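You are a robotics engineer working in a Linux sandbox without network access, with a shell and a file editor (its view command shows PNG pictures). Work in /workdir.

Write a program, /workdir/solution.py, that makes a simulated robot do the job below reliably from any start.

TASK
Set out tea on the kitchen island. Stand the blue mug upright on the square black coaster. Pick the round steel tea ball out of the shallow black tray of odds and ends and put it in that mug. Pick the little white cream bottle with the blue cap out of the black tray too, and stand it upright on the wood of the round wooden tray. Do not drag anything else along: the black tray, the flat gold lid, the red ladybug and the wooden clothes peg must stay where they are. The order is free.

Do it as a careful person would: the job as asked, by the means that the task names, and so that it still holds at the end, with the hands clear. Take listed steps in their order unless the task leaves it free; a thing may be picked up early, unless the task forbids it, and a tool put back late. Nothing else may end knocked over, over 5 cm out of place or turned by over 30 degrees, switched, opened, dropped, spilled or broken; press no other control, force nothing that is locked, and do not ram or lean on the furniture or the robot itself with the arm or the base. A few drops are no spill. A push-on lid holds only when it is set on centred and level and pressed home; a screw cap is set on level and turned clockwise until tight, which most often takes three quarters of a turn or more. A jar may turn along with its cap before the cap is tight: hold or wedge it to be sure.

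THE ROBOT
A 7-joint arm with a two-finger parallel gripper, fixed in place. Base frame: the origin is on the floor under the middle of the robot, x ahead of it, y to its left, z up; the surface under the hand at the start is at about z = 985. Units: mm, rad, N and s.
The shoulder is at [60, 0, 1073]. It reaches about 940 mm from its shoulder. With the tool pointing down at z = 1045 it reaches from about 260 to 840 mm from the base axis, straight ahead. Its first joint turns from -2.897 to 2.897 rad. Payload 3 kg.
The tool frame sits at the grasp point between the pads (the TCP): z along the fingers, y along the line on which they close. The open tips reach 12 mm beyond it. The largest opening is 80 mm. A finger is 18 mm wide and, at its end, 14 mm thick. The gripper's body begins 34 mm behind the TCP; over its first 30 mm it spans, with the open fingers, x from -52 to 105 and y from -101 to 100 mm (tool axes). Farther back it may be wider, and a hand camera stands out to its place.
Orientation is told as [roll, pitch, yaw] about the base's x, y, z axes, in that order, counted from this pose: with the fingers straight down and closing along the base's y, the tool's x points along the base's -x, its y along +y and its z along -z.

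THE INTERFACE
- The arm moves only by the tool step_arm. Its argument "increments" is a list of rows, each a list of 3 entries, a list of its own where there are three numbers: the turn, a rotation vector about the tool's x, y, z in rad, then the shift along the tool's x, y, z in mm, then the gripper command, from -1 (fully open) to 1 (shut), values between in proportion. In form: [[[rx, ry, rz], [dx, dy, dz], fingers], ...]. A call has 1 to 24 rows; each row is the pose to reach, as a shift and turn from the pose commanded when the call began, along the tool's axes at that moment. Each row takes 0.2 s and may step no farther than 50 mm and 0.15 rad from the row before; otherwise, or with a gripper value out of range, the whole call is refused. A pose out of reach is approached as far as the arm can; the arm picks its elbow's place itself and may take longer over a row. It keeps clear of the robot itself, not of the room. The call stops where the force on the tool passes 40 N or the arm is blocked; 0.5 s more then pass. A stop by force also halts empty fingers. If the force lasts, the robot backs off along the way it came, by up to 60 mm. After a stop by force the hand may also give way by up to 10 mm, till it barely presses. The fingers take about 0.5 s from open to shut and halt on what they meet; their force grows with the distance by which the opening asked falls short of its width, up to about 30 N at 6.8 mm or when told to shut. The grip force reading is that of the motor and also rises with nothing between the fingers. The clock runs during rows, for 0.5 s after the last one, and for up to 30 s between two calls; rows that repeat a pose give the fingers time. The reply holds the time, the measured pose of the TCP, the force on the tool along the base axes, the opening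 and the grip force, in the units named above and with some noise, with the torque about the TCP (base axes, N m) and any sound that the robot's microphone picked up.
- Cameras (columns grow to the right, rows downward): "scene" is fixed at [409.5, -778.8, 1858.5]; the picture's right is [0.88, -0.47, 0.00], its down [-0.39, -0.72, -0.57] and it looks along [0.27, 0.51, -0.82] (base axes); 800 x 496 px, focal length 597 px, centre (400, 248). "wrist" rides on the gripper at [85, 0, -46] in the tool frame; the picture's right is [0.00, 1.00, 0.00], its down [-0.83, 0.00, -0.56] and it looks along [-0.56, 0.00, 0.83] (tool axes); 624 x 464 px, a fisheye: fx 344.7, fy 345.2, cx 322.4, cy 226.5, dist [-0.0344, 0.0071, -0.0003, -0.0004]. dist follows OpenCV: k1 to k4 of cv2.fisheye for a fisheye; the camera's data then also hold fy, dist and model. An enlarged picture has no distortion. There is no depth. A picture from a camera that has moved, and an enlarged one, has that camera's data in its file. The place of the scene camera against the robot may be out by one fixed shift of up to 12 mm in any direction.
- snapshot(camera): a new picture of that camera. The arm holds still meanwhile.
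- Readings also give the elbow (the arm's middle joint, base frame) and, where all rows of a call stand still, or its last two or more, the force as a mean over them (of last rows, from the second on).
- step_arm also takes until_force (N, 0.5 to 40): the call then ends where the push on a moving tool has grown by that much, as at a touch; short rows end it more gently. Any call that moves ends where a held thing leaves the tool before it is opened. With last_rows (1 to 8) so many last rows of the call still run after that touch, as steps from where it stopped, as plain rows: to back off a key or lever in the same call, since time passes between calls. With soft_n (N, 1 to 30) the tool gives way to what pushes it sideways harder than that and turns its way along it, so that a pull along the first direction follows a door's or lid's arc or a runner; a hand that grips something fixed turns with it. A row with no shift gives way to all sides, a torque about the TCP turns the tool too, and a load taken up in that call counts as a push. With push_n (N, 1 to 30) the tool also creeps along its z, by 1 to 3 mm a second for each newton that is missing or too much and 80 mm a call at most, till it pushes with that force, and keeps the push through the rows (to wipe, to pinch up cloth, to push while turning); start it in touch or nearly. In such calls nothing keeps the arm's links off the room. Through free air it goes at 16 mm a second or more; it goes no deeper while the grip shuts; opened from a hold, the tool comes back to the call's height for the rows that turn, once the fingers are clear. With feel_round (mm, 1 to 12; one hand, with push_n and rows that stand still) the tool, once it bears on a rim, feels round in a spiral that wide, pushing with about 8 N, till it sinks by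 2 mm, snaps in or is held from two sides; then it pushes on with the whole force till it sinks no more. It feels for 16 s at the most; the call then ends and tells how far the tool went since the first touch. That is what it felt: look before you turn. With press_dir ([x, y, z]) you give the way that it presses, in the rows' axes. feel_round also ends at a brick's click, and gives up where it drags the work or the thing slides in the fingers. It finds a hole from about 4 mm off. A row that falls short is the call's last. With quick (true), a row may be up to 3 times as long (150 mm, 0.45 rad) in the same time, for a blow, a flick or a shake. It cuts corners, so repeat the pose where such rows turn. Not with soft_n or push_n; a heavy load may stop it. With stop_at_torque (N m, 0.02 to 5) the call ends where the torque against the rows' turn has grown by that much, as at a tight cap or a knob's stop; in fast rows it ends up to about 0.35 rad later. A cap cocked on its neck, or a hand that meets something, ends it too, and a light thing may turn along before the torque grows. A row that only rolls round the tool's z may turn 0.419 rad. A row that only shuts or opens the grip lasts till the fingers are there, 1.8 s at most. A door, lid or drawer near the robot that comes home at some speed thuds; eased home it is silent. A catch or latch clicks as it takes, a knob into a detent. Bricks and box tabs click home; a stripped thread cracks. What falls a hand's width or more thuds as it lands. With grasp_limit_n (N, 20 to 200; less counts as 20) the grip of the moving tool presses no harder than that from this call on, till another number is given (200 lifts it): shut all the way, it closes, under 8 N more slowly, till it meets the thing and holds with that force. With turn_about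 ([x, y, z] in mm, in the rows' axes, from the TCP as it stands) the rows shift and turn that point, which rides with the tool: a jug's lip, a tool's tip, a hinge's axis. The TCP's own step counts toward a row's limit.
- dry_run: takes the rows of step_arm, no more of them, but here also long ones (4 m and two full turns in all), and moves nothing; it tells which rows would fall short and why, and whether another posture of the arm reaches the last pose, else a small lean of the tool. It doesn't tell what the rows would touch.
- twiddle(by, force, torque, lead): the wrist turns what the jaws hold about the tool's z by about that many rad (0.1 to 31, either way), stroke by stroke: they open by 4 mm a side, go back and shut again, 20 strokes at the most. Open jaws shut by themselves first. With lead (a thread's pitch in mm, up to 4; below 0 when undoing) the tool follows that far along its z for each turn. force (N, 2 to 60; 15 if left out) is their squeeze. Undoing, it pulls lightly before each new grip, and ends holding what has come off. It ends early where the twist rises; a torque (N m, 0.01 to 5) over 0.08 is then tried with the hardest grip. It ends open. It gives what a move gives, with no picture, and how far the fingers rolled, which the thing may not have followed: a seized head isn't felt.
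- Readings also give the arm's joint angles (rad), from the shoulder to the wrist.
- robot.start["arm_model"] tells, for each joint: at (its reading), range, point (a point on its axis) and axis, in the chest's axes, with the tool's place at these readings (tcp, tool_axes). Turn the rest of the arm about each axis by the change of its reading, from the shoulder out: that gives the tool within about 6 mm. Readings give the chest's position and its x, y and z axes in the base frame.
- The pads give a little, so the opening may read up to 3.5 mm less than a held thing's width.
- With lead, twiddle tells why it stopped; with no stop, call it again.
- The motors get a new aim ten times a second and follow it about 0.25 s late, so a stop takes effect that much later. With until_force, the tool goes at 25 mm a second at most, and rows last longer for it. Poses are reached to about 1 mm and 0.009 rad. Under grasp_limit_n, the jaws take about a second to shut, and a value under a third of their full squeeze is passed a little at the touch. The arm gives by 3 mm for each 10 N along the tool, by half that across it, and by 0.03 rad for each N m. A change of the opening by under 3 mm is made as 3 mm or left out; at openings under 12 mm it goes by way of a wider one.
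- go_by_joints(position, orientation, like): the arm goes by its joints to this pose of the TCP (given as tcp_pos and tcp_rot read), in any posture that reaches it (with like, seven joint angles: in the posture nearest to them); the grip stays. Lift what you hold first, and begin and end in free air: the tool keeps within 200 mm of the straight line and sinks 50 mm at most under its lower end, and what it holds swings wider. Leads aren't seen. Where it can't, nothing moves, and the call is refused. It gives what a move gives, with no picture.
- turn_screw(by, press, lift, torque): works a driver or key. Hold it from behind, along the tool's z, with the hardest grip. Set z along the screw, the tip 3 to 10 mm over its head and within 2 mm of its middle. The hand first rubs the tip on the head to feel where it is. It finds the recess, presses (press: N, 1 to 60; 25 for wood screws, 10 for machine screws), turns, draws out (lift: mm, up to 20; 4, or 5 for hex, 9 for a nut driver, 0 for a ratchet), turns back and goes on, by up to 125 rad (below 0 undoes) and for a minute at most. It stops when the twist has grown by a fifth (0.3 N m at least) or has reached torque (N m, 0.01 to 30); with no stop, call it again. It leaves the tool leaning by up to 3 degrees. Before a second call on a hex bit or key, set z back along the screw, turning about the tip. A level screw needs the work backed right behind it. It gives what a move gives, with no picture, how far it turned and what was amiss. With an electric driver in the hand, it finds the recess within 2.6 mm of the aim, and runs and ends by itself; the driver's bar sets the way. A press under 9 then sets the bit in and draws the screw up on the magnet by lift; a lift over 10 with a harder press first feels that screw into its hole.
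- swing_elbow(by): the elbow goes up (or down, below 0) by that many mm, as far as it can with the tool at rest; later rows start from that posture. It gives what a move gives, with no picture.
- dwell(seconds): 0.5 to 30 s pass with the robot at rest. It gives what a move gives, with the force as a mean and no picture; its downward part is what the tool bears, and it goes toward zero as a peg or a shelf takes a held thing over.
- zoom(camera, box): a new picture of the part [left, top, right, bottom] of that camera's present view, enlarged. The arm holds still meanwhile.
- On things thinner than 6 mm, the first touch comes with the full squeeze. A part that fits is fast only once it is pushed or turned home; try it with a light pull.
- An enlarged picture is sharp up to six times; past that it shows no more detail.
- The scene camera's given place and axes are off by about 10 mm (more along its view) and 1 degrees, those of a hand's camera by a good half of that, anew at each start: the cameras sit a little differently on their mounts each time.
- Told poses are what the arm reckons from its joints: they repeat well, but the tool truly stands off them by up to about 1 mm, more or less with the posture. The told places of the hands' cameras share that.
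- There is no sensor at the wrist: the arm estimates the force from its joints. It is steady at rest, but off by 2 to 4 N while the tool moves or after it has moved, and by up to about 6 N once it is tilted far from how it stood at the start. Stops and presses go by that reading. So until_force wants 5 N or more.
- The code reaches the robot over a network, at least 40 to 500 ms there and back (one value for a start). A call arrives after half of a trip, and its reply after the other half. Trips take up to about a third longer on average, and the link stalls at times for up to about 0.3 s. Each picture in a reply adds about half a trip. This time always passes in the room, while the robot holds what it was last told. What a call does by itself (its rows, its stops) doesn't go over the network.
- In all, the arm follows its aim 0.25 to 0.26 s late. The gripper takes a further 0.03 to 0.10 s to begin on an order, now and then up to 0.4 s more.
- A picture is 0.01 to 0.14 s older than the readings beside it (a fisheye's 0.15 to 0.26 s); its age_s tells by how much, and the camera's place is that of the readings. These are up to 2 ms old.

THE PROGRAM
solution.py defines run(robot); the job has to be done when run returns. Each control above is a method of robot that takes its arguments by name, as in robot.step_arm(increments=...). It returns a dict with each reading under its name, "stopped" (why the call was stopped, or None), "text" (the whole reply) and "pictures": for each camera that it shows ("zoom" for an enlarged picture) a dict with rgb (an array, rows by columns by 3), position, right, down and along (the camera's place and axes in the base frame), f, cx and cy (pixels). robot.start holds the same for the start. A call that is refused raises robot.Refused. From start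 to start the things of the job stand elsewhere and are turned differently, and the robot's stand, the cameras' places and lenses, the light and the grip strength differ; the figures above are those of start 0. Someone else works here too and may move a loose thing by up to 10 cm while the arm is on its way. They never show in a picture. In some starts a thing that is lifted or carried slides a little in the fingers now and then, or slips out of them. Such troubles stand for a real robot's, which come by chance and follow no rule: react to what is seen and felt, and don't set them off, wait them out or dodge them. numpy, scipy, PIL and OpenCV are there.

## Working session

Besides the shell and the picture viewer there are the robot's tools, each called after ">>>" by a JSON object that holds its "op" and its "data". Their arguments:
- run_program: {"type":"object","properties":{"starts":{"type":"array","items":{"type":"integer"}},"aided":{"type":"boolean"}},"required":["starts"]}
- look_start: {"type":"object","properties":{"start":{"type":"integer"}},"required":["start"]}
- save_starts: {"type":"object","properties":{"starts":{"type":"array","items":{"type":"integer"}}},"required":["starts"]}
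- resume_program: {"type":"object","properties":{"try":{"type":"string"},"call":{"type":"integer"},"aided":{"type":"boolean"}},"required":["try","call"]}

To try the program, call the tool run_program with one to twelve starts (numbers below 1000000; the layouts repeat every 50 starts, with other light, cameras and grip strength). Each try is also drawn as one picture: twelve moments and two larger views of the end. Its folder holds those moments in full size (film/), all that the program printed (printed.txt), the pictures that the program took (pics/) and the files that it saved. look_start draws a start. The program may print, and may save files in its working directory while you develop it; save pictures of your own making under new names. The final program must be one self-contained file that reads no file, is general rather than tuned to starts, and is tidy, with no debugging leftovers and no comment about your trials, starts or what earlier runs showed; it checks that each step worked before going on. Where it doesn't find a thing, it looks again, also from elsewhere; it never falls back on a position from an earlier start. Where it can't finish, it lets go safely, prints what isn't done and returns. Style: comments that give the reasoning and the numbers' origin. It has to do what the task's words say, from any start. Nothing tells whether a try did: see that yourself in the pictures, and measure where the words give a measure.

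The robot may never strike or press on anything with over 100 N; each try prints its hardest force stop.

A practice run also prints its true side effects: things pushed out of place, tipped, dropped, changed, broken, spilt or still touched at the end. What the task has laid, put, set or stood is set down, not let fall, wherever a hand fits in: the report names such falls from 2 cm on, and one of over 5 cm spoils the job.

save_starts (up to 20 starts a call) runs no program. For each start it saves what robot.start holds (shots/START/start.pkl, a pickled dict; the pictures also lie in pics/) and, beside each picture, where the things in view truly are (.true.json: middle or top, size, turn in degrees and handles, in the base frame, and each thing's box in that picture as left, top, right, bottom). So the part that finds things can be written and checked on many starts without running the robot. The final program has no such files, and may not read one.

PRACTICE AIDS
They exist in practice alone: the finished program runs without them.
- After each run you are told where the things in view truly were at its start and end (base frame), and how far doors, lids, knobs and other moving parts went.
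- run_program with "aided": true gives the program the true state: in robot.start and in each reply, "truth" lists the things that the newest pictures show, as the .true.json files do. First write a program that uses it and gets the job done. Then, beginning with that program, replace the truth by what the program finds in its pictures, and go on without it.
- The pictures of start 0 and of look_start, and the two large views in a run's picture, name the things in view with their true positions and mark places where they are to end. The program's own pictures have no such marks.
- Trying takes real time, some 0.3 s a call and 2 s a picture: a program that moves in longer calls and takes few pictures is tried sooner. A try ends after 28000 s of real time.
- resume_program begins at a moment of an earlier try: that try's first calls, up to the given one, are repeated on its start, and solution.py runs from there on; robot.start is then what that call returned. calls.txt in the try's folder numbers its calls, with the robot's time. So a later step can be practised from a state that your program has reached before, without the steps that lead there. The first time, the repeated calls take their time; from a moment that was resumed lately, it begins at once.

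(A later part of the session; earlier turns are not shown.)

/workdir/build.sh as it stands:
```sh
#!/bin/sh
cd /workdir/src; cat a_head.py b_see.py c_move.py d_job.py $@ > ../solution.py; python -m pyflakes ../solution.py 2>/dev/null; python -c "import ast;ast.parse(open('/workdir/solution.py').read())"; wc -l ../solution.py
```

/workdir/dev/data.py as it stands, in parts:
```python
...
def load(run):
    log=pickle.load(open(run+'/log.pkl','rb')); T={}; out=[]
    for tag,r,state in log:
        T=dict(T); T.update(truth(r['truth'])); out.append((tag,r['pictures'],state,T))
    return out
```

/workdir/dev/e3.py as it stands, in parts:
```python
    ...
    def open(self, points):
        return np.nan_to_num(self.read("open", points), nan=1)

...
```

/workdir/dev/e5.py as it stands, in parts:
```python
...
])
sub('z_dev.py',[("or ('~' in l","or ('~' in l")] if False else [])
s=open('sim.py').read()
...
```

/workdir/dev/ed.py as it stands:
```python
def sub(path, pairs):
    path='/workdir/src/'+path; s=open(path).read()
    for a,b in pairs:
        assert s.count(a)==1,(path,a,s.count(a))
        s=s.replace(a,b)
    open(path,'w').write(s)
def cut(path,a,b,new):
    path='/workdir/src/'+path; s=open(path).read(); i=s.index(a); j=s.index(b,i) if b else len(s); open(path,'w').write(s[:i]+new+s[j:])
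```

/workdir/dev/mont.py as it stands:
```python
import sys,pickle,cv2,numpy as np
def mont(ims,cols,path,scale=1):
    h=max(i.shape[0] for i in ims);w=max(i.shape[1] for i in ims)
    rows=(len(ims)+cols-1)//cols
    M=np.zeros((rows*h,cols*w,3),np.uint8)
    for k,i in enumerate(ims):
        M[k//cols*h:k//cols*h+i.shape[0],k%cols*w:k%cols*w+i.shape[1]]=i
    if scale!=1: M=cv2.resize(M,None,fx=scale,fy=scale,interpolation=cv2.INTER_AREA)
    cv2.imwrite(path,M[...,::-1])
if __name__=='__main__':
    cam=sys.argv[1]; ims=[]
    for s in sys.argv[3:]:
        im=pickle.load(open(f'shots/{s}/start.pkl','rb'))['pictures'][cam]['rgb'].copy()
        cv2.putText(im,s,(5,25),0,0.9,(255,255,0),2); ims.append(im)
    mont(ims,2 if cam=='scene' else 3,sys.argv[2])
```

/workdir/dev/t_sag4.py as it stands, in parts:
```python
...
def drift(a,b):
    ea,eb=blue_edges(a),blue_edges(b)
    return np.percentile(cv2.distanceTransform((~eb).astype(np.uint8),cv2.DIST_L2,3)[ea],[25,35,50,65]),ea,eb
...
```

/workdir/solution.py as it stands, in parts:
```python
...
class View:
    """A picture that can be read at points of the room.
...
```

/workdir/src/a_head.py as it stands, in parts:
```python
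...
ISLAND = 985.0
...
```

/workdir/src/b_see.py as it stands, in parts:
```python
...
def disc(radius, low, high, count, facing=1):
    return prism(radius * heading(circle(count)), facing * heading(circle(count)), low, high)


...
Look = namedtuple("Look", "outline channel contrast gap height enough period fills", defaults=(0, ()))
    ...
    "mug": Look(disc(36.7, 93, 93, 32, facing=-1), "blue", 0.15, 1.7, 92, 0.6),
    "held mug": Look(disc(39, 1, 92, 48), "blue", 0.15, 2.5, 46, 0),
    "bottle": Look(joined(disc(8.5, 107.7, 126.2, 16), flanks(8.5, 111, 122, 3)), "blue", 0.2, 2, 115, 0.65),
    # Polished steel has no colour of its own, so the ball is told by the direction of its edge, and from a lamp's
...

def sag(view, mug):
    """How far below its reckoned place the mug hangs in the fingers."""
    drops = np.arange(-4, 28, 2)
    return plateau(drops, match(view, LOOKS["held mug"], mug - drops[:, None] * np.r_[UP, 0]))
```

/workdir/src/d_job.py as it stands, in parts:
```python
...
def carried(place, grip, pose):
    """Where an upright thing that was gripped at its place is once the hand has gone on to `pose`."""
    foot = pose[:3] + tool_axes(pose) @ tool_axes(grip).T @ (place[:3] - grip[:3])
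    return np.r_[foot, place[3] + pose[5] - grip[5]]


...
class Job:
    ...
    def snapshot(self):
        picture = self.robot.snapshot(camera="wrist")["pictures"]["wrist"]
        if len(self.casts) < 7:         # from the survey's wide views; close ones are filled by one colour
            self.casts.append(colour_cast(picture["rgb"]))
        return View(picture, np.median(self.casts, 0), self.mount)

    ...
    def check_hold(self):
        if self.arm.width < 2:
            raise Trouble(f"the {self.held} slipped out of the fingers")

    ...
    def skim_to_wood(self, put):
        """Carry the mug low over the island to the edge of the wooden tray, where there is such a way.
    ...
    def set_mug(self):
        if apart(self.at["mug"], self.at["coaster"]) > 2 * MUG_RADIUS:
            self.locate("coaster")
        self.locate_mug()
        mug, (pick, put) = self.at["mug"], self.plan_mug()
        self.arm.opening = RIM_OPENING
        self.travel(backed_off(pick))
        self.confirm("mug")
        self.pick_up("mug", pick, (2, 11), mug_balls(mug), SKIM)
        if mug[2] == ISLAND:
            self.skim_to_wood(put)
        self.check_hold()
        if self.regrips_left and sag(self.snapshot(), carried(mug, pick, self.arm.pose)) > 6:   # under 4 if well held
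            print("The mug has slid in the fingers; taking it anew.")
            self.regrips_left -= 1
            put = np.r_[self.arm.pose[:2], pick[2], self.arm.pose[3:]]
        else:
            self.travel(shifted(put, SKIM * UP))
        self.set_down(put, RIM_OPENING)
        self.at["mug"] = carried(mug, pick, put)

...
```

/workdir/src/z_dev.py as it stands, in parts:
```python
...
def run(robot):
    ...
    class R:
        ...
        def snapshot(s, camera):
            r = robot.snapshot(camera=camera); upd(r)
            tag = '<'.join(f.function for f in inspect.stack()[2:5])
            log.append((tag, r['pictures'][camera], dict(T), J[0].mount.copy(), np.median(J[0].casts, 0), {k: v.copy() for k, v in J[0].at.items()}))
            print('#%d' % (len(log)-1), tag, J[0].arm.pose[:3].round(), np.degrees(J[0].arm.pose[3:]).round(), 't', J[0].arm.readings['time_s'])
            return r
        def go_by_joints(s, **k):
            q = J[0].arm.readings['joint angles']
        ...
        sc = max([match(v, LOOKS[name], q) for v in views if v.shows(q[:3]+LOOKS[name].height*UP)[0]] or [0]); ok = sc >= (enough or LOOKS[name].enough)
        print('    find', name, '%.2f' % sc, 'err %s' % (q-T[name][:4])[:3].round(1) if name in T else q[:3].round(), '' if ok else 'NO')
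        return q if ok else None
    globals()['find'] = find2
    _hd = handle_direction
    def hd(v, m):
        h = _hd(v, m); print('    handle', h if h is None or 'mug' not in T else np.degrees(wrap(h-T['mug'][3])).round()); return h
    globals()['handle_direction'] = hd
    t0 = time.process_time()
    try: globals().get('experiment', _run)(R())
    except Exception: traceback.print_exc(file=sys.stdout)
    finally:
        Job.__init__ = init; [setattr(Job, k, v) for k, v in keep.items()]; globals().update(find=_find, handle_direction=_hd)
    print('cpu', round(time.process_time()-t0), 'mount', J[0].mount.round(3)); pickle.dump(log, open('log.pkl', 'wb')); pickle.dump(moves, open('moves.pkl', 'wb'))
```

View /workdir/dev/m1.png

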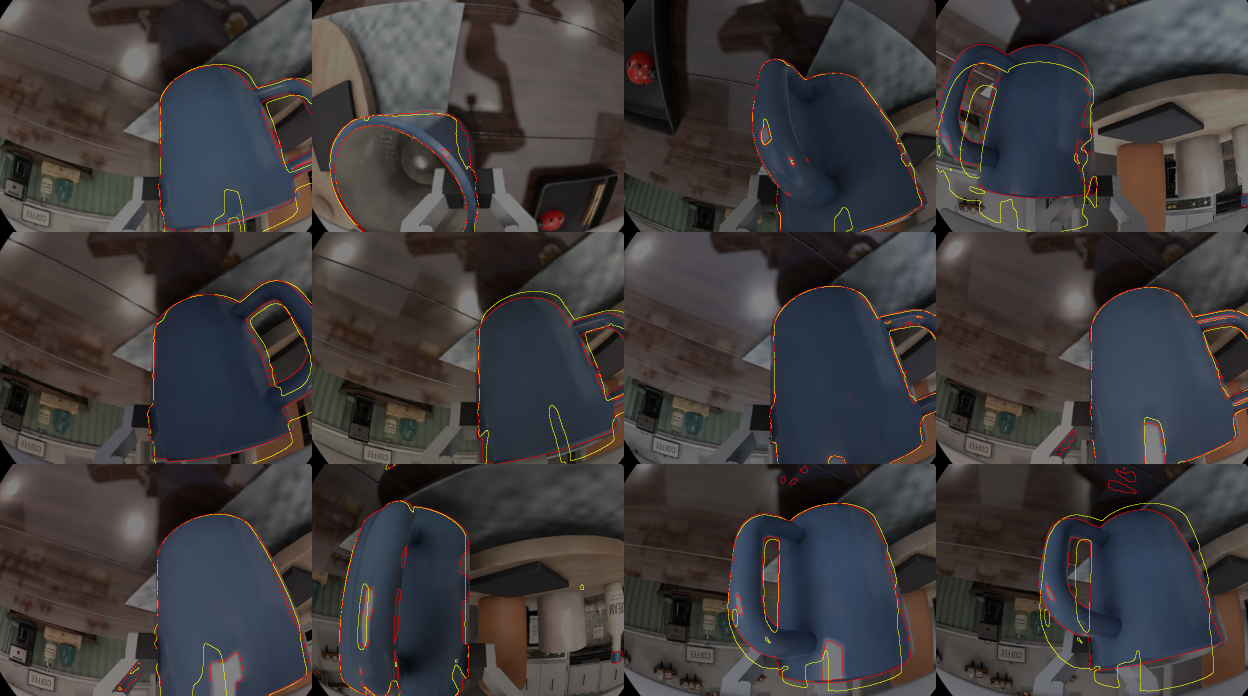

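```bash
cd /workdir/dev; python - <<'EOF'
from ed import sub, cut
cut('b_see.py','def sag(view, mug):',None,'''def drift(before, after):
    """By how many pixels the held mug's outline has moved between two pictures; four are about a millimetre."""
    outlines = []
    for view in (before, after):
        blue = cv2.GaussianBlur(view.channels["blue"], (0, 0), 2)
        mug = (blue > np.percentile(blue, 97) / 2).astype(np.uint8)
        outlines.append(cv2.morphologyEx(mug, cv2.MORPH_GRADIENT, np.ones((2, 2), np.uint8)))
    return np.median(cv2.distanceTransform(1 - outlines[1], cv2.DIST_L2, 3)[outlines[0] > 0])


''')
sub('b_see.py',[('''    "held mug": Look(disc(39, 1, 92, 48), "blue", 0.15, 2.5, 46, 0),\n''','')])
sub('d_job.py',[('''        if mug[2] == ISLAND:
            self.skim_to_wood(put)
        self.check_hold()
        if self.regrips_left and sag(self.snapshot(), carried(mug, pick, self.arm.pose)) > 6:   # under 4 if well held
''','''        lifted = self.snapshot()
        if mug[2] == ISLAND:
            self.skim_to_wood(put)
        self.check_hold()
        if self.regrips_left and drift(lifted, self.snapshot()) > 2.5:      # under 2 while it is well held
''')])
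sub('z_dev.py',[('''            return r
    J = []''','''            if not np.any([i[1] for i in k['increments']]) and k['increments'][0][2] == 1 and 2 < r['gripper_width'] < 11:
                q = robot.snapshot(camera='wrist'); log.append(('gripped', q['pictures']['wrist'], dict(T), J[0].mount.copy(), np.median(J[0].casts, 0), {k: v.copy() for k, v in J[0].at.items()}))
            return r
    J = []'''),
('''    t0 = time.process_time()''','''    _drift = drift
    def dr(a, b):
        x = _drift(a, b); print('DRIFT %.1f' % x); return x
    globals()['drift'] = dr
    t0 = time.process_time()'''),
("handle_direction=_hd)","handle_direction=_hd, drift=_drift)")])
EOF
cd ..; ./build.sh z_dev.py
```

```text
1392 ../solution.py
```

>>> {"op": "run_program", "data": {"starts": [310,360,410,60,15,107,114,112,213,269,359,368], "aided": true}}

```text
start 310: the program ran to its end; ended at 274 s after 128 calls; force stops 0; side effects: none; picture: runs/032_start310/film.png
truly, at the start (base frame, mm): mug middle [576.0, 703.0, 1031.0], turned -90.0 degrees; slate coaster middle [337.0, 798.0, 1020.0], turned 61.0 degrees; tea ball middle [443.0, 485.0, 1009.0], turned 45.0 degrees; miniature bottle middle [494.0, 551.0, 1051.0], turned 45.0 degrees; wooden turntable tray middle [252.0, 861.0, 1002.0], turned 41.0 degrees; canning lid middle [399.0, 441.0, 990.0], turned 45.0 degrees; ladybug magnet middle [451.0, 533.0, 998.0], turned 45.0 degrees; clothes peg middle [510.0, 496.0, 994.0], turned 45.0 degrees; black drip tray middle [443.0, 485.0, 997.0], turned 45.0 degrees
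truly, at the end (base frame, mm): mug middle [342.0, 779.0, 1070.0], turned -76.0 degrees; slate coaster middle [336.0, 798.0, 1020.0], turned 61.0 degrees; tea ball middle [328.0, 797.0, 1048.0], turned 84.0 degrees; miniature bottle middle [203.0, 771.0, 1078.0], turned 45.0 degrees; wooden turntable tray middle [252.0, 861.0, 1002.0], turned 41.0 degrees; canning lid middle [399.0, 441.0, 990.0], turned 45.0 degrees; ladybug magnet middle [451.0, 533.0, 998.0], turned 45.0 degrees; clothes peg middle [510.0, 496.0, 994.0], turned 45.0 degrees; black drip tray middle [443.0, 485.0, 997.0], turned 45.0 degrees

start 360: the program ran to its end; ended at 292 s after 124 calls; force stops 0; side effects: none; picture: runs/032_start360/film.png
truly, at the start (base frame, mm): mug middle [576.0, 703.0, 1031.0], turned -90.0 degrees; slate coaster middle [336.0, 798.0, 1020.0], turned 61.0 degrees; tea ball middle [443.0, 485.0, 1009.0], turned 45.0 degrees; miniature bottle middle [494.0, 551.0, 1051.0], turned 45.0 degrees; wooden turntable tray middle [252.0, 861.0, 1002.0], turned 41.0 degrees; canning lid middle [399.0, 441.0, 990.0], turned 45.0 degrees; ladybug magnet middle [451.0, 533.0, 998.0], turned 45.0 degrees; clothes peg middle [510.0, 496.0, 994.0], turned 45.0 degrees; black drip tray middle [443.0, 485.0, 997.0], turned 45.0 degrees
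truly, at the end (base frame, mm): mug middle [350.0, 786.0, 1070.0], turned -47.0 degrees; slate coaster middle [336.0, 799.0, 1020.0], turned 61.0 degrees; miniature bottle middle [202.0, 770.0, 1078.0], turned 45.0 degrees; wooden turntable tray middle [252.0, 862.0, 1002.0], turned 41.0 degrees; canning lid middle [399.0, 441.0, 990.0], turned 45.0 degrees; ladybug magnet middle [451.0, 533.0, 998.0], turned 45.0 degrees; clothes peg middle [510.0, 496.0, 994.0], turned 45.0 degrees; black drip tray middle [443.0, 485.0, 997.0], turned 45.0 degrees

start 410: the program ran to its end; ended at 423 s after 182 calls; force stops 0; side effects: none; picture: runs/032_start410/film.png
truly, at the start (base frame, mm): mug middle [576.0, 703.0, 1031.0], turned -90.0 degrees; slate coaster middle [336.0, 798.0, 1020.0], turned 61.0 degrees; tea ball middle [443.0, 485.0, 1009.0], turned 45.0 degrees; miniature bottle middle [494.0, 551.0, 1051.0], turned 45.0 degrees; wooden turntable tray middle [252.0, 861.0, 1002.0], turned 41.0 degrees; canning lid middle [399.0, 441.0, 990.0], turned 45.0 degrees; ladybug magnet middle [451.0, 533.0, 998.0], turned 45.0 degrees; clothes peg middle [510.0, 496.0, 994.0], turned 45.0 degrees; black drip tray middle [443.0, 485.0, 997.0], turned 45.0 degrees
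truly, at the end (base frame, mm): mug middle [347.0, 781.0, 1070.0], turned -63.0 degrees; slate coaster middle [337.0, 798.0, 1020.0], turned 61.0 degrees; tea ball middle [342.0, 800.0, 1050.0], turned 69.0 degrees; miniature bottle middle [201.0, 771.0, 1078.0], turned 45.0 degrees; wooden turntable tray middle [252.0, 861.0, 1002.0], turned 41.0 degrees; canning lid middle [399.0, 441.0, 990.0], turned 45.0 degrees; ladybug magnet middle [451.0, 533.0, 998.0], turned 45.0 degrees; clothes peg middle [510.0, 496.0, 994.0], turned 45.0 degrees; black drip tray middle [443.0, 485.0, 997.0], turned 45.0 degrees

start 60: the program ran to its end; ended at 219 s after 99 calls; force stops 0; side effects: none; picture: runs/032_start60/film.png
truly, at the start (base frame, mm): mug middle [576.0, 703.0, 1031.0], turned -90.0 degrees; slate coaster middle [336.0, 798.0, 1020.0], turned 61.0 degrees; tea ball middle [443.0, 485.0, 1009.0], turned 45.0 degrees; miniature bottle middle [494.0, 551.0, 1051.0], turned 45.0 degrees; wooden turntable tray middle [252.0, 861.0, 1002.0], turned 41.0 degrees; canning lid middle [399.0, 441.0, 990.0], turned 45.0 degrees; ladybug magnet middle [451.0, 533.0, 998.0], turned 45.0 degrees; clothes peg middle [510.0, 496.0, 994.0], turned 45.0 degrees; black drip tray middle [443.0, 485.0, 997.0], turned 45.0 degrees
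truly, at the end (base frame, mm): mug middle [344.0, 781.0, 1070.0], turned -70.0 degrees; slate coaster middle [337.0, 798.0, 1020.0], turned 61.0 degrees; miniature bottle middle [173.0, 792.0, 1078.0], turned 45.0 degrees; wooden turntable tray middle [252.0, 861.0, 1002.0], turned 41.0 degrees; canning lid middle [399.0, 441.0, 990.0], turned 45.0 degrees; ladybug magnet middle [451.0, 533.0, 998.0], turned 45.0 degrees; clothes peg middle [510.0, 496.0, 994.0], turned 45.0 degrees; black drip tray middle [443.0, 485.0, 997.0], turned 45.0 degrees

start 15: the program ran to its end; ended at 241 s after 94 calls; force stops 0; side effects: none; picture: runs/032_start15/film.png
truly, at the start (base frame, mm): mug middle [416.0, 563.0, 1031.0], turned -147.0 degrees; slate coaster middle [209.0, 705.0, 1020.0], turned 61.0 degrees; tea ball middle [315.0, 392.0, 1009.0], turned 45.0 degrees; miniature bottle middle [367.0, 457.0, 1051.0], turned 45.0 degrees; wooden turntable tray middle [125.0, 768.0, 1002.0], turned 41.0 degrees; canning lid middle [272.0, 348.0, 990.0], turned 45.0 degrees; ladybug magnet middle [324.0, 440.0, 998.0], turned 45.0 degrees; clothes peg middle [383.0, 402.0, 994.0], turned 45.0 degrees; black drip tray middle [315.0, 392.0, 997.0], turned 45.0 degrees; dried flower bunch middle [181.0, 810.0, 1182.0], turned 41.0 degrees
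truly, at the end (base frame, mm): mug middle [193.0, 694.0, 1070.0], turned -146.0 degrees; slate coaster middle [209.0, 705.0, 1020.0], turned 61.0 degrees; tea ball middle [209.0, 705.0, 1050.0], turned 52.0 degrees; miniature bottle middle [75.0, 668.0, 1078.0], turned 45.0 degrees; wooden turntable tray middle [125.0, 768.0, 1002.0], turned 41.0 degrees; canning lid middle [272.0, 348.0, 990.0], turned 45.0 degrees; ladybug magnet middle [324.0, 440.0, 998.0], turned 45.0 degrees; clothes peg middle [383.0, 402.0, 994.0], turned 45.0 degrees; black drip tray middle [315.0, 392.0, 997.0], turned 45.0 degrees

start 107: the program ran to its end; ended at 286 s after 150 calls; force stops 0; side effects: none; picture: runs/032_start107/film.png
truly, at the start (base frame, mm): mug middle [583.0, -229.0, 1031.0], turned -158.0 degrees; slate coaster middle [596.0, 213.0, 1020.0], turned 16.0 degrees; tea ball middle [450.0, -83.0, 1009.0], turned 0.0 degrees; miniature bottle middle [533.0, -73.0, 1051.0], turned 0.0 degrees; wooden turntable tray middle [581.0, 318.0, 1002.0], turned -4.0 degrees; canning lid middle [388.0, -83.0, 990.0], turned 0.0 degrees; ladybug magnet middle [490.0, -55.0, 998.0], turned 0.0 degrees; clothes peg middle [505.0, -123.0, 994.0], turned 0.0 degrees; black drip tray middle [450.0, -83.0, 997.0], turned 0.0 degrees; dried flower bunch middle [651.0, 308.0, 1182.0], turned -4.0 degrees; jar candle middle [554.0, 360.0, 1063.0], turned -4.0 degrees; orange vase middle [651.0, 308.0, 1107.0], turned -4.0 degrees; woven place mat middle [590.0, 297.0, 986.0], turned -4.0 degrees
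truly, at the end (base frame, mm): mug middle [578.0, 208.0, 1070.0], turned -157.0 degrees; slate coaster middle [596.0, 214.0, 1020.0], turned 16.0 degrees; tea ball middle [597.0, 215.0, 1048.0], turned 79.0 degrees; miniature bottle middle [481.0, 278.0, 1078.0], turned -1.0 degrees; wooden turntable tray middle [581.0, 318.0, 1002.0], turned -4.0 degrees; canning lid middle [388.0, -83.0, 990.0], turned 0.0 degrees; ladybug magnet middle [490.0, -55.0, 998.0], turned 0.0 degrees; clothes peg middle [505.0, -123.0, 994.0], turned 0.0 degrees; black drip tray middle [450.0, -83.0, 997.0], turned 0.0 degrees; dried flower bunch middle [651.0, 308.0, 1182.0], turned -4.0 degrees

start 114: the program ran to its end; ended at 238 s after 104 calls; force stops 0; side effects: none; picture: runs/032_start114/film.png
truly, at the start (base frame, mm): mug middle [503.0, 131.0, 1031.0], turned 122.0 degrees; slate coaster middle [519.0, 525.0, 1020.0], turned -29.0 degrees; tea ball middle [206.0, 419.0, 1009.0], turned -45.0 degrees; miniature bottle middle [272.0, 367.0, 1051.0], turned -45.0 degrees; wooden turntable tray middle [583.0, 609.0, 1002.0], turned -49.0 degrees; canning lid middle [163.0, 462.0, 990.0], turned -45.0 degrees; ladybug magnet middle [255.0, 410.0, 998.0], turned -45.0 degrees; clothes peg middle [217.0, 351.0, 994.0], turned -45.0 degrees; black drip tray middle [206.0, 419.0, 997.0], turned -45.0 degrees; dried flower bunch middle [625.0, 553.0, 1182.0], turned -49.0 degrees
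truly, at the end (base frame, mm): mug middle [510.0, 540.0, 1070.0], turned 122.0 degrees; slate coaster middle [519.0, 525.0, 1020.0], turned -29.0 degrees; tea ball middle [519.0, 525.0, 1050.0], turned -46.0 degrees; miniature bottle middle [494.0, 647.0, 1078.0], turned -45.0 degrees; wooden turntable tray middle [583.0, 609.0, 1002.0], turned -49.0 degrees; canning lid middle [163.0, 462.0, 990.0], turned -45.0 degrees; ladybug magnet middle [255.0, 410.0, 998.0], turned -45.0 degrees; clothes peg middle [217.0, 351.0, 994.0], turned -45.0 degrees; black drip tray middle [206.0, 419.0, 997.0], turned -45.0 degrees; dried flower bunch middle [625.0, 553.0, 1182.0], turned -49.0 degrees

start 112: the program ran to its end; ended at 280 s after 133 calls; force stops 0; side effects: none; picture: runs/032_start112/film.png
truly, at the start (base frame, mm): mug middle [837.0, -302.0, 1031.0], turned 17.0 degrees; slate coaster middle [596.0, 138.0, 1020.0], turned 16.0 degrees; tea ball middle [450.0, -158.0, 1009.0], turned 0.0 degrees; miniature bottle middle [533.0, -148.0, 1051.0], turned 0.0 degrees; wooden turntable tray middle [581.0, 243.0, 1002.0], turned -4.0 degrees; canning lid middle [388.0, -158.0, 990.0], turned 0.0 degrees; ladybug magnet middle [490.0, -130.0, 998.0], turned 0.0 degrees; clothes peg middle [505.0, -198.0, 994.0], turned 0.0 degrees; black drip tray middle [450.0, -158.0, 997.0], turned 0.0 degrees; dried flower bunch middle [651.0, 233.0, 1182.0], turned -4.0 degrees; jar candle middle [554.0, 285.0, 1063.0], turned -4.0 degrees; orange vase middle [651.0, 233.0, 1107.0], turned -4.0 degrees; woven place mat middle [590.0, 222.0, 986.0], turned -4.0 degrees
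truly, at the end (base frame, mm): mug middle [592.0, 156.0, 1070.0], turned 101.0 degrees; slate coaster middle [596.0, 139.0, 1020.0], turned 16.0 degrees; tea ball middle [589.0, 142.0, 1048.0], turned 161.0 degrees; miniature bottle middle [481.0, 203.0, 1078.0], turned 0.0 degrees; wooden turntable tray middle [581.0, 243.0, 1002.0], turned -4.0 degrees; canning lid middle [388.0, -158.0, 990.0], turned 0.0 degrees; ladybug magnet middle [499.0, -124.0, 998.0], turned 7.0 degrees; clothes peg middle [505.0, -199.0, 994.0], turned 2.0 degrees; black drip tray middle [450.0, -158.0, 997.0], turned 0.0 degrees; dried flower bunch middle [651.0, 233.0, 1182.0], turned -4.0 degrees

start 213: the program ran to its end; ended at 261 s after 116 calls; force stops 0; side effects: none; picture: runs/032_start213/film.png
truly, at the start (base frame, mm): mug middle [731.0, 332.0, 1031.0], turned -65.0 degrees; slate coaster middle [408.0, 577.0, 1020.0], turned 61.0 degrees; tea ball middle [514.0, 264.0, 1009.0], turned 45.0 degrees; miniature bottle middle [566.0, 329.0, 1051.0], turned 45.0 degrees; wooden turntable tray middle [324.0, 640.0, 1002.0], turned 41.0 degrees; canning lid middle [470.0, 220.0, 990.0], turned 45.0 degrees; ladybug magnet middle [523.0, 312.0, 998.0], turned 45.0 degrees; clothes peg middle [581.0, 274.0, 994.0], turned 45.0 degrees; black drip tray middle [514.0, 264.0, 997.0], turned 45.0 degrees
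truly, at the end (base frame, mm): mug middle [416.0, 559.0, 1070.0], turned -64.0 degrees; slate coaster middle [408.0, 577.0, 1020.0], turned 61.0 degrees; tea ball middle [400.0, 583.0, 1050.0], turned 17.0 degrees; miniature bottle middle [273.0, 540.0, 1078.0], turned 45.0 degrees; wooden turntable tray middle [324.0, 640.0, 1002.0], turned 41.0 degrees; canning lid middle [470.0, 220.0, 990.0], turned 45.0 degrees; ladybug magnet middle [523.0, 312.0, 998.0], turned 45.0 degrees; clothes peg middle [581.0, 274.0, 994.0], turned 45.0 degrees; black drip tray middle [514.0, 264.0, 997.0], turned 45.0 degrees

start 269: the program ran to its end; ended at 252 s after 97 calls; force stops 0; side effects: none; picture: runs/032_start269/film.png
truly, at the start (base frame, mm): mug middle [884.0, -335.0, 1031.0], turned -125.0 degrees; slate coaster middle [646.0, 33.0, 1020.0], turned 16.0 degrees; tea ball middle [500.0, -263.0, 1009.0], turned 0.0 degrees; miniature bottle middle [583.0, -253.0, 1051.0], turned 0.0 degrees; wooden turntable tray middle [631.0, 138.0, 1002.0], turned -4.0 degrees; canning lid middle [438.0, -263.0, 990.0], turned 0.0 degrees; ladybug magnet middle [540.0, -235.0, 998.0], turned 0.0 degrees; clothes peg middle [555.0, -303.0, 994.0], turned 0.0 degrees; black drip tray middle [500.0, -263.0, 997.0], turned 0.0 degrees
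truly, at the end (base frame, mm): mug middle [646.0, 15.0, 1070.0], turned -92.0 degrees; slate coaster middle [646.0, 33.0, 1020.0], turned 16.0 degrees; tea ball middle [646.0, 28.0, 1048.0], turned 0.0 degrees; miniature bottle middle [513.0, 178.0, 1078.0], turned 0.0 degrees; wooden turntable tray middle [631.0, 138.0, 1002.0], turned -4.0 degrees; canning lid middle [438.0, -263.0, 990.0], turned 0.0 degrees; ladybug magnet middle [540.0, -235.0, 998.0], turned 0.0 degrees; clothes peg middle [555.0, -303.0, 994.0], turned 0.0 degrees; black drip tray middle [500.0, -263.0, 997.0], turned 0.0 degrees; dried flower bunch middle [701.0, 128.0, 1182.0], turned -4.0 degrees

start 359: the program ran to its end; ended at 233 s after 99 calls; force stops 0; side effects: none; picture: runs/032_start359/film.png
truly, at the start (base frame, mm): mug middle [741.0, 580.0, 1031.0], turned -11.0 degrees; slate coaster middle [237.0, 554.0, 1020.0], turned -48.0 degrees; tea ball middle [419.0, 288.0, 1009.0], turned 45.0 degrees; miniature bottle middle [471.0, 353.0, 1051.0], turned 45.0 degrees; wooden turntable tray middle [229.0, 664.0, 1002.0], turned 41.0 degrees; canning lid middle [376.0, 244.0, 990.0], turned 45.0 degrees; ladybug magnet middle [428.0, 336.0, 998.0], turned 45.0 degrees; clothes peg middle [487.0, 298.0, 994.0], turned 45.0 degrees; black drip tray middle [419.0, 288.0, 997.0], turned 45.0 degrees
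truly, at the end (base frame, mm): mug middle [255.0, 551.0, 1070.0], turned -10.0 degrees; slate coaster middle [237.0, 554.0, 1020.0], turned -48.0 degrees; tea ball middle [227.0, 550.0, 1048.0], turned 72.0 degrees; miniature bottle middle [108.0, 615.0, 1078.0], turned 45.0 degrees; wooden turntable tray middle [229.0, 664.0, 1002.0], turned 41.0 degrees; canning lid middle [376.0, 244.0, 990.0], turned 45.0 degrees; ladybug magnet middle [428.0, 336.0, 998.0], turned 45.0 degrees; clothes peg middle [487.0, 298.0, 994.0], turned 45.0 degrees; black drip tray middle [419.0, 288.0, 997.0], turned 45.0 degrees; dried flower bunch middle [285.0, 706.0, 1182.0], turned 41.0 degrees

start 368: the program ran to its end; ended at 231 s after 97 calls; force stops 0; side effects: none; picture: runs/032_start368/film.png
truly, at the start (base frame, mm): mug middle [938.0, -35.0, 1031.0], turned -172.0 degrees; slate coaster middle [685.0, 276.0, 1020.0], turned 16.0 degrees; tea ball middle [539.0, -20.0, 1009.0], turned 0.0 degrees; miniature bottle middle [622.0, -10.0, 1051.0], turned 0.0 degrees; wooden turntable tray middle [670.0, 381.0, 1002.0], turned -4.0 degrees; canning lid middle [477.0, -20.0, 990.0], turned 0.0 degrees; ladybug magnet middle [579.0, 8.0, 998.0], turned 0.0 degrees; clothes peg middle [594.0, -60.0, 994.0], turned 0.0 degrees; black drip tray middle [539.0, -20.0, 997.0], turned 0.0 degrees; dried flower bunch middle [740.0, 371.0, 1182.0], turned -4.0 degrees; jar candle middle [643.0, 423.0, 1063.0], turned -4.0 degrees; orange vase middle [740.0, 371.0, 1107.0], turned -4.0 degrees
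truly, at the end (base frame, mm): mug middle [670.0, 265.0, 1070.0], turned -142.0 degrees; slate coaster middle [685.0, 276.0, 1020.0], turned 16.0 degrees; tea ball middle [680.0, 266.0, 1048.0], turned -7.0 degrees; miniature bottle middle [549.0, 382.0, 1078.0], turned 0.0 degrees; wooden turntable tray middle [670.0, 381.0, 1002.0], turned -4.0 degrees; canning lid middle [477.0, -20.0, 990.0], turned 0.0 degrees; ladybug magnet middle [579.0, 8.0, 998.0], turned 0.0 degrees; clothes peg middle [594.0, -60.0, 994.0], turned 0.0 degrees; black drip tray middle [539.0, -20.0, 997.0], turned 0.0 degrees; dried flower bunch middle [740.0, 371.0, 1182.0], turned -4.0 degrees
```

```bash
cd /workdir/runs; for d in 032_*; do echo "== $d"; grep -E "Trouble|slid|DRIFT|REL.*mug|Tea is|Not done|Error" $d/out.txt | cut -c1-110; done; cd ../dev; cat > t_sag5.py <<'EOF'
import sys, pickle, glob, numpy as np, cv2
sys.path.insert(0,'/workdir')
from solution import *
for d in sorted(glob.glob('/workdir/runs/'+sys.argv[1]+'_*')):
    log=pickle.load(open(d+'/log.pkl','rb'))
    for i,l in enumerate(log):
        if l[0]=='gripped':
            V=lambda k: View(log[k][1],log[k][4],log[k][3])
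            ks=[k for k in range(i+1,min(i+5,len(log))) if log[k][0] in('lifted','hover','set_mug<achieve<run')]
            print(d[-9:],i,[(log[k][0][:6],round(float(drift(V(i),V(k))),1)) for k in ks])
EOF
python t_sag5.py 032
```

```text
== 032_start107
Trouble: the arm was stopped: stopped in row 5: the held thing left the tool; the commanded pose is now the me
REL #25 mug lifted lean 20 w 6.0 [1. 0. 1.] tilt 2
DRIFT 7.5
The mug has slid in the fingers; taking it anew.
REL #28 mug hover lean 20 w 6.0 [ 4. -1.  5.] tilt 2
REL #33 mug lifted lean 20 w 6.0 [ 1. -1.  1.] tilt 2
DRIFT 0.0
REL #36 mug hover lean 20 w 5.8 [ 3. -1. 15.] tilt 7
REL #42 mug lifted lean 27 w 6.0 [ 2. -1.  2.] tilt 2
DRIFT 0.0
REL #45 mug hover lean 27 w 6.0 [ 2. -1.  2.] tilt 1
Tea is set out.
== 032_start112
Trouble: the arm was stopped: stopped in row 5: the held thing left the tool; the commanded pose is now the me
REL #27 mug lifted lean 20 w 6.5 [ 8. -0.  8.] tilt 7
DRIFT 2.3
REL #30 mug hover lean 20 w 6.1 [ 8. -1.  9.] tilt 6
REL #36 mug lifted lean 20 w 6.1 [ 1. -3.  2.] tilt 2
DRIFT 0.0
REL #39 mug hover lean 20 w 6.1 [ 2. -3.  1.] tilt 2
Tea is set out.
== 032_start114
REL #23 mug lifted lean 20 w 5.5 [-0. -3.  1.] tilt 2
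DRIFT 1.9
REL #26 mug hover lean 20 w 5.5 [ 0. -3.  2.] tilt 2
Tea is set out.
== 032_start15
REL #23 mug lifted lean 20 w 5.7 [ 2. -2.  1.] tilt 2
DRIFT 1.0
REL #26 mug hover lean 20 w 5.7 [ 2. -2.  1.] tilt 2
Tea is set out.
== 032_start213
REL #23 mug lifted lean 20 w 6.2 [ 3. -1.  1.] tilt 2
DRIFT 9.8
The mug has slid in the fingers; taking it anew.
REL #26 mug hover lean 20 w 6.1 [ 5. -1. 11.] tilt 3
REL #31 mug lifted lean 20 w 6.2 [ 1. -2.  1.] tilt 2
DRIFT 0.0
REL #34 mug hover lean 20 w 6.1 [ 1. -2.  1.] tilt 2
Tea is set out.
== 032_start269
REL #23 mug lifted lean 40 w 6.0 [-1.  2.  2.] tilt 2
DRIFT 1.9
REL #26 mug hover lean 40 w 6.0 [-1.  2.  2.] tilt 2
Tea is set out.
== 032_start310
REL #28 mug lifted lean 34 w 5.8 [ 0. -4.  2.] tilt 3
DRIFT 16.2
The mug has slid in the fingers; taking it anew.
REL #31 mug hover lean 34 w 5.4 [-3. -4. 11.] tilt 15
REL #36 mug lifted lean 27 w 6.0 [ 1. -3.  1.] tilt 2
DRIFT 1.0
REL #39 mug hover lean 27 w 6.0 [ 1. -3.  1.] tilt 2
Tea is set out.
== 032_start359
REL #23 mug lifted lean 34 w 6.5 [ 0. -0.  1.] tilt 2
DRIFT 1.0
REL #26 mug hover lean 34 w 6.5 [ 0. -1.  1.] tilt 1
Tea is set out.
== 032_start360
REL #25 mug lifted lean 34 w 5.1 [ 8. -2. 18.] tilt 1
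Trouble: the arm fell short of its aim
REL #31 mug lifted lean 40 w 6.4 [-0.  1.  1.] tilt 2
DRIFT 1.4
REL #34 mug hover lean 40 w 6.4 [0. 1. 1.] tilt 1
Tea is set out.
== 032_start368
REL #23 mug lifted lean 40 w 6.1 [1. 1. 1.] tilt 2
DRIFT 1.9
REL #26 mug hover lean 40 w 6.1 [1. 2. 1.] tilt 2
Tea is set out.
== 032_start410
Trouble: the bottle is no longer where it was
Trouble: the bottle is no longer where it was
Trouble: the bottle is no longer where it was
Trouble: the bottle is no longer where it was
Trouble: the bottle is no longer where it was
Trouble: the bottle is no longer where it was
Trouble: the bottle is no longer where it was
Trouble: the bottle is no longer where it was
Trouble: the bottle is no longer where it was
Trouble: the bottle is no longer where it was
Trouble: the bottle is no longer where it was
Trouble: the bottle is no longer where it was
REL #43 mug lifted lean 34 w 6.3 [2. 2. 0.] tilt 2
DRIFT 1.0
REL #46 mug hover lean 34 w 6.3 [1. 2. 0.] tilt 1
Tea is set out.
== 032_start60
REL #24 mug lifted lean 34 w 6.2 [0. 2. 1.] tilt 2
DRIFT 1.0
REL #27 mug hover lean 34 w 6.2 [0. 1. 1.] tilt 1
Tea is set out.
_start107 24 [('lifted', 2.7), ('set_mu', 2.9), ('set_mu', 8.8), ('hover', 8.6)]
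_start107 32 [('lifted', 2.7), ('set_mu', 2.7), ('set_mu', 2.9), ('hover', 10.5)]
_start107 41 [('lifted', 1.4), ('set_mu', 1.4), ('set_mu', 1.4), ('hover', 2.3)]
_start112 26 [('lifted', 9.4), ('set_mu', 7.5), ('set_mu', 5.5), ('hover', 3.8)]
_start112 35 [('lifted', 1.9), ('set_mu', 1.9), ('set_mu', 1.9), ('hover', 2.3)]
_start114 22 [('lifted', 2.7), ('set_mu', 2.7), ('set_mu', 4.6), ('hover', 4.6)]
2_start15 22 [('lifted', 2.3), ('set_mu', 2.3), ('set_mu', 2.9), ('hover', 3.3)]
_start213 22 [('lifted', 2.7), ('set_mu', 2.7), ('set_mu', 9.2), ('hover', 9.2)]
_start213 30 [('lifted', 3.3), ('set_mu', 3.3), ('set_mu', 3.7), ('hover', 4.2)]
_start269 22 [('lifted', 1.9), ('set_mu', 1.9), ('set_mu', 5.2), ('hover', 4.8)]
_start310 27 [('lifted', 2.7), ('set_mu', 2.7), ('set_mu', 13.7), ('hover', 13.4)]
_start310 35 [('lifted', 2.3), ('set_mu', 2.7), ('set_mu', 3.3), ('hover', 3.3)]
_start359 22 [('lifted', 1.4), ('set_mu', 1.4), ('set_mu', 2.9), ('hover', 4.6)]
_start360 24 [('lifted', 21.9), ('set_mu', 21.8)]
_start360 30 [('lifted', 1.9), ('set_mu', 1.4), ('set_mu', 3.7), ('hover', 3.7)]
_start368 22 [('lifted', 3.3), ('set_mu', 3.3), ('set_mu', 5.2), ('hover', 5.1)]
_start410 42 [('lifted', 1.9), ('set_mu', 1.9), ('set_mu', 2.7), ('hover', 2.3)]
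2_start60 23 [('lifted', 1.0), ('set_mu', 1.0), ('set_mu', 1.9), ('hover', 1.9)]
```

```bash
cd /workdir/runs; grep -n -m1 -B8 -A12 "bottle is no longer" 032_start410/out.txt | cut -c1-150; grep -n -B3 -A3 "REL.*bottle lifted" 032_start410/out.txt | cut -c1-150;  grep -n -B6 -A10 "fell short" 032_start360/out.txt | cut -c1-420; cat ../dev/sh.py
```

```text
27-    find mug 1.00 err [ 0.4 -0.9  0. ] 
28-#8 look_at<locate<locate_mug [ 515.  649. 1201.] [  0.  30. 230.] t 62.6
29-    find mug 1.00 err [ 0.1 -0.9  0. ] 
30-    handle 0.0
31-#9 look_at<locate<bottle_is_set [ 458.  507. 1231.] [  0.  30. 230.] t 65.2
32-    find bottle 1.00 err [0.8 0.1 0. ] 
33-#10 confirm<set_bottle<achieve [ 495.  551. 1147.] [  0. -24.  60.] t 75.6
34-    find bottle 0.34 err [-0.  -1.4  0. ] NO
35:Trouble: the bottle is no longer where it was
36-#11 look_at<locate<bottle_is_set [ 445.  580. 1231.] [ -0.  30. 150.] t 83.6
37-    find bottle 1.00 err [ 0.7 -0.2  0. ] 
38-#12 confirm<set_bottle<achieve [ 494.  552. 1147.] [  0. -24.  60.] t 92.0
39-    find bottle 0.33 err [-0.2 -1.2  0. ] NO
40-Trouble: the bottle is no longer where it was
41-#13 look_at<locate<bottle_is_set [ 445.  580. 1231.] [  0.  30. 150.] t 99.9
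42-    find bottle 1.00 err [ 0.7 -0.5  0. ] 
43-#14 confirm<set_bottle<achieve [ 495.  551. 1146.] [  0. -24.  60.] t 108.2
44-    find bottle 0.37 err [9.6 3.8 0. ] NO
45-Trouble: the bottle is no longer where it was
46-#15 look_at<locate<bottle_is_set [ 444.  580. 1231.] [ -0.  30. 150.] t 116.0
47-    find bottle 1.00 err [ 0.4 -0.1  0. ] 
140-#50 confirm<set_bottle<achieve [ 494.  551. 1149.] [ -0. -24.  60.] t 384.5
141-    find bottle 1.00 err [ 0.1 -1.3  0. ] 
142-    arm [495.1, 550.8, 1096.2] w 17.6 F [-0.4, 3.0, 0.4] 
143:REL #51 bottle lifted lean 24 w 17.6 [-0.  0. -1.] tilt 0
144-REL #52 bottle hover lean 24 w 17.6 [ 1. -0. -1.] tilt 1
145-    arm [201.0, 771.1, 1123.1] w 17.6 F [-0.7, 1.7, 0.3] stopped in row 13: the force on the tool changed by as much 
146-    arm [201.5, 770.8, 1123.0] w 17.6 F [-0.3, 1.2, 0.1] stopped in row 4: the force on the tool changed by as much a
73-    handle 1.0
74-#23 confirm<set_mug<achieve [ 588.  687. 1117.] [  1. -34.  40.] t 191.3
75-    find mug 1.00 err [-0.9  0.4  0. ] 
76-    arm [596.4, 692.1, 1062.2] w 6.0 F [1.3, -1.6, -0.2] 
77-REL #25 mug lifted lean 34 w 5.1 [ 8. -2. 18.] tilt 1
78-#26 set_mug<achieve<run [ 597.  692. 1081.] [ -0. -34.  40.] t 199.8
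79:Trouble: the arm fell short of its aim
80-    arm [463.3, 699.5, 1098.2] w 11.3 F [8.6, -9.3, 21.7] 
81-    arm [592.7, 698.7, 1078.2] w 5.5 F [0.3, -0.5, -3.1] stopped in row 3: the force on the tool changed by as much a
82-    arm [592.4, 697.9, 1077.9] w 5.3 F [1.0, -1.5, -1.5] stopped in row 4: the force on the tool changed by as much a
83-    arm [592.3, 697.9, 1077.9] w 26.5 F [1.3, -1.4, 0.3] 
84-   ~ mug [ 0. 13.  0.] z 985.0 tilt 0
85-   ~ ball [-10.  23.  -1.] z 989.0 tilt 63
86-#27 look_at<locate<set_mug [ 289.  716. 1147.] [ -0.  30. 240.] t 227.1
87-    find coaster 1.00 err [0.3 1.1 0. ] 
88-#28 look_at<locate<locate_mug [ 531.  679. 1204.] [ -0.  30. 230.] t 230.9
89-    find mug 1.00 err [ 0.6 -0.2  0. ] 
import sys,pickle,glob; sys.path.insert(0,'/workdir/dev')
from mont import *
ims=[]
for arg in sys.argv[1:]:
    run,idx=arg.split(':'); log=pickle.load(open(glob.glob(f'/workdir/runs/{run.replace("/","_start")}')[0]+'/log.pkl','rb'))
    for i in idx.split(','):
        im=log[int(i)][1]['rgb'].copy(); cv2.putText(im,f'{run} #{i}',(5,22),0,.7,(255,255,0),2); ims.append(im); print(arg,i,log[int(i)][0],log[int(i)][4].round(2))
mont(ims,min(3,len(ims)),'/workdir/dev/m1.png')
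```

```bash
cd /workdir; python dev/sh.py 032/410:10,14,50 032/360:24,25,27
```

```text
032/410:10,14,50 10 confirm<set_bottle<achieve [ 0.1   0.   -0.05]
032/410:10,14,50 14 confirm<set_bottle<achieve [ 0.1   0.   -0.05]
032/410:10,14,50 50 confirm<set_bottle<achieve [ 0.1   0.   -0.05]
032/360:24,25,27 24 gripped [0.06 0.   0.  ]
032/360:24,25,27 25 lifted [0.06 0.   0.  ]
032/360:24,25,27 27 look_at<locate<set_mug [0.06 0.   0.  ]
```

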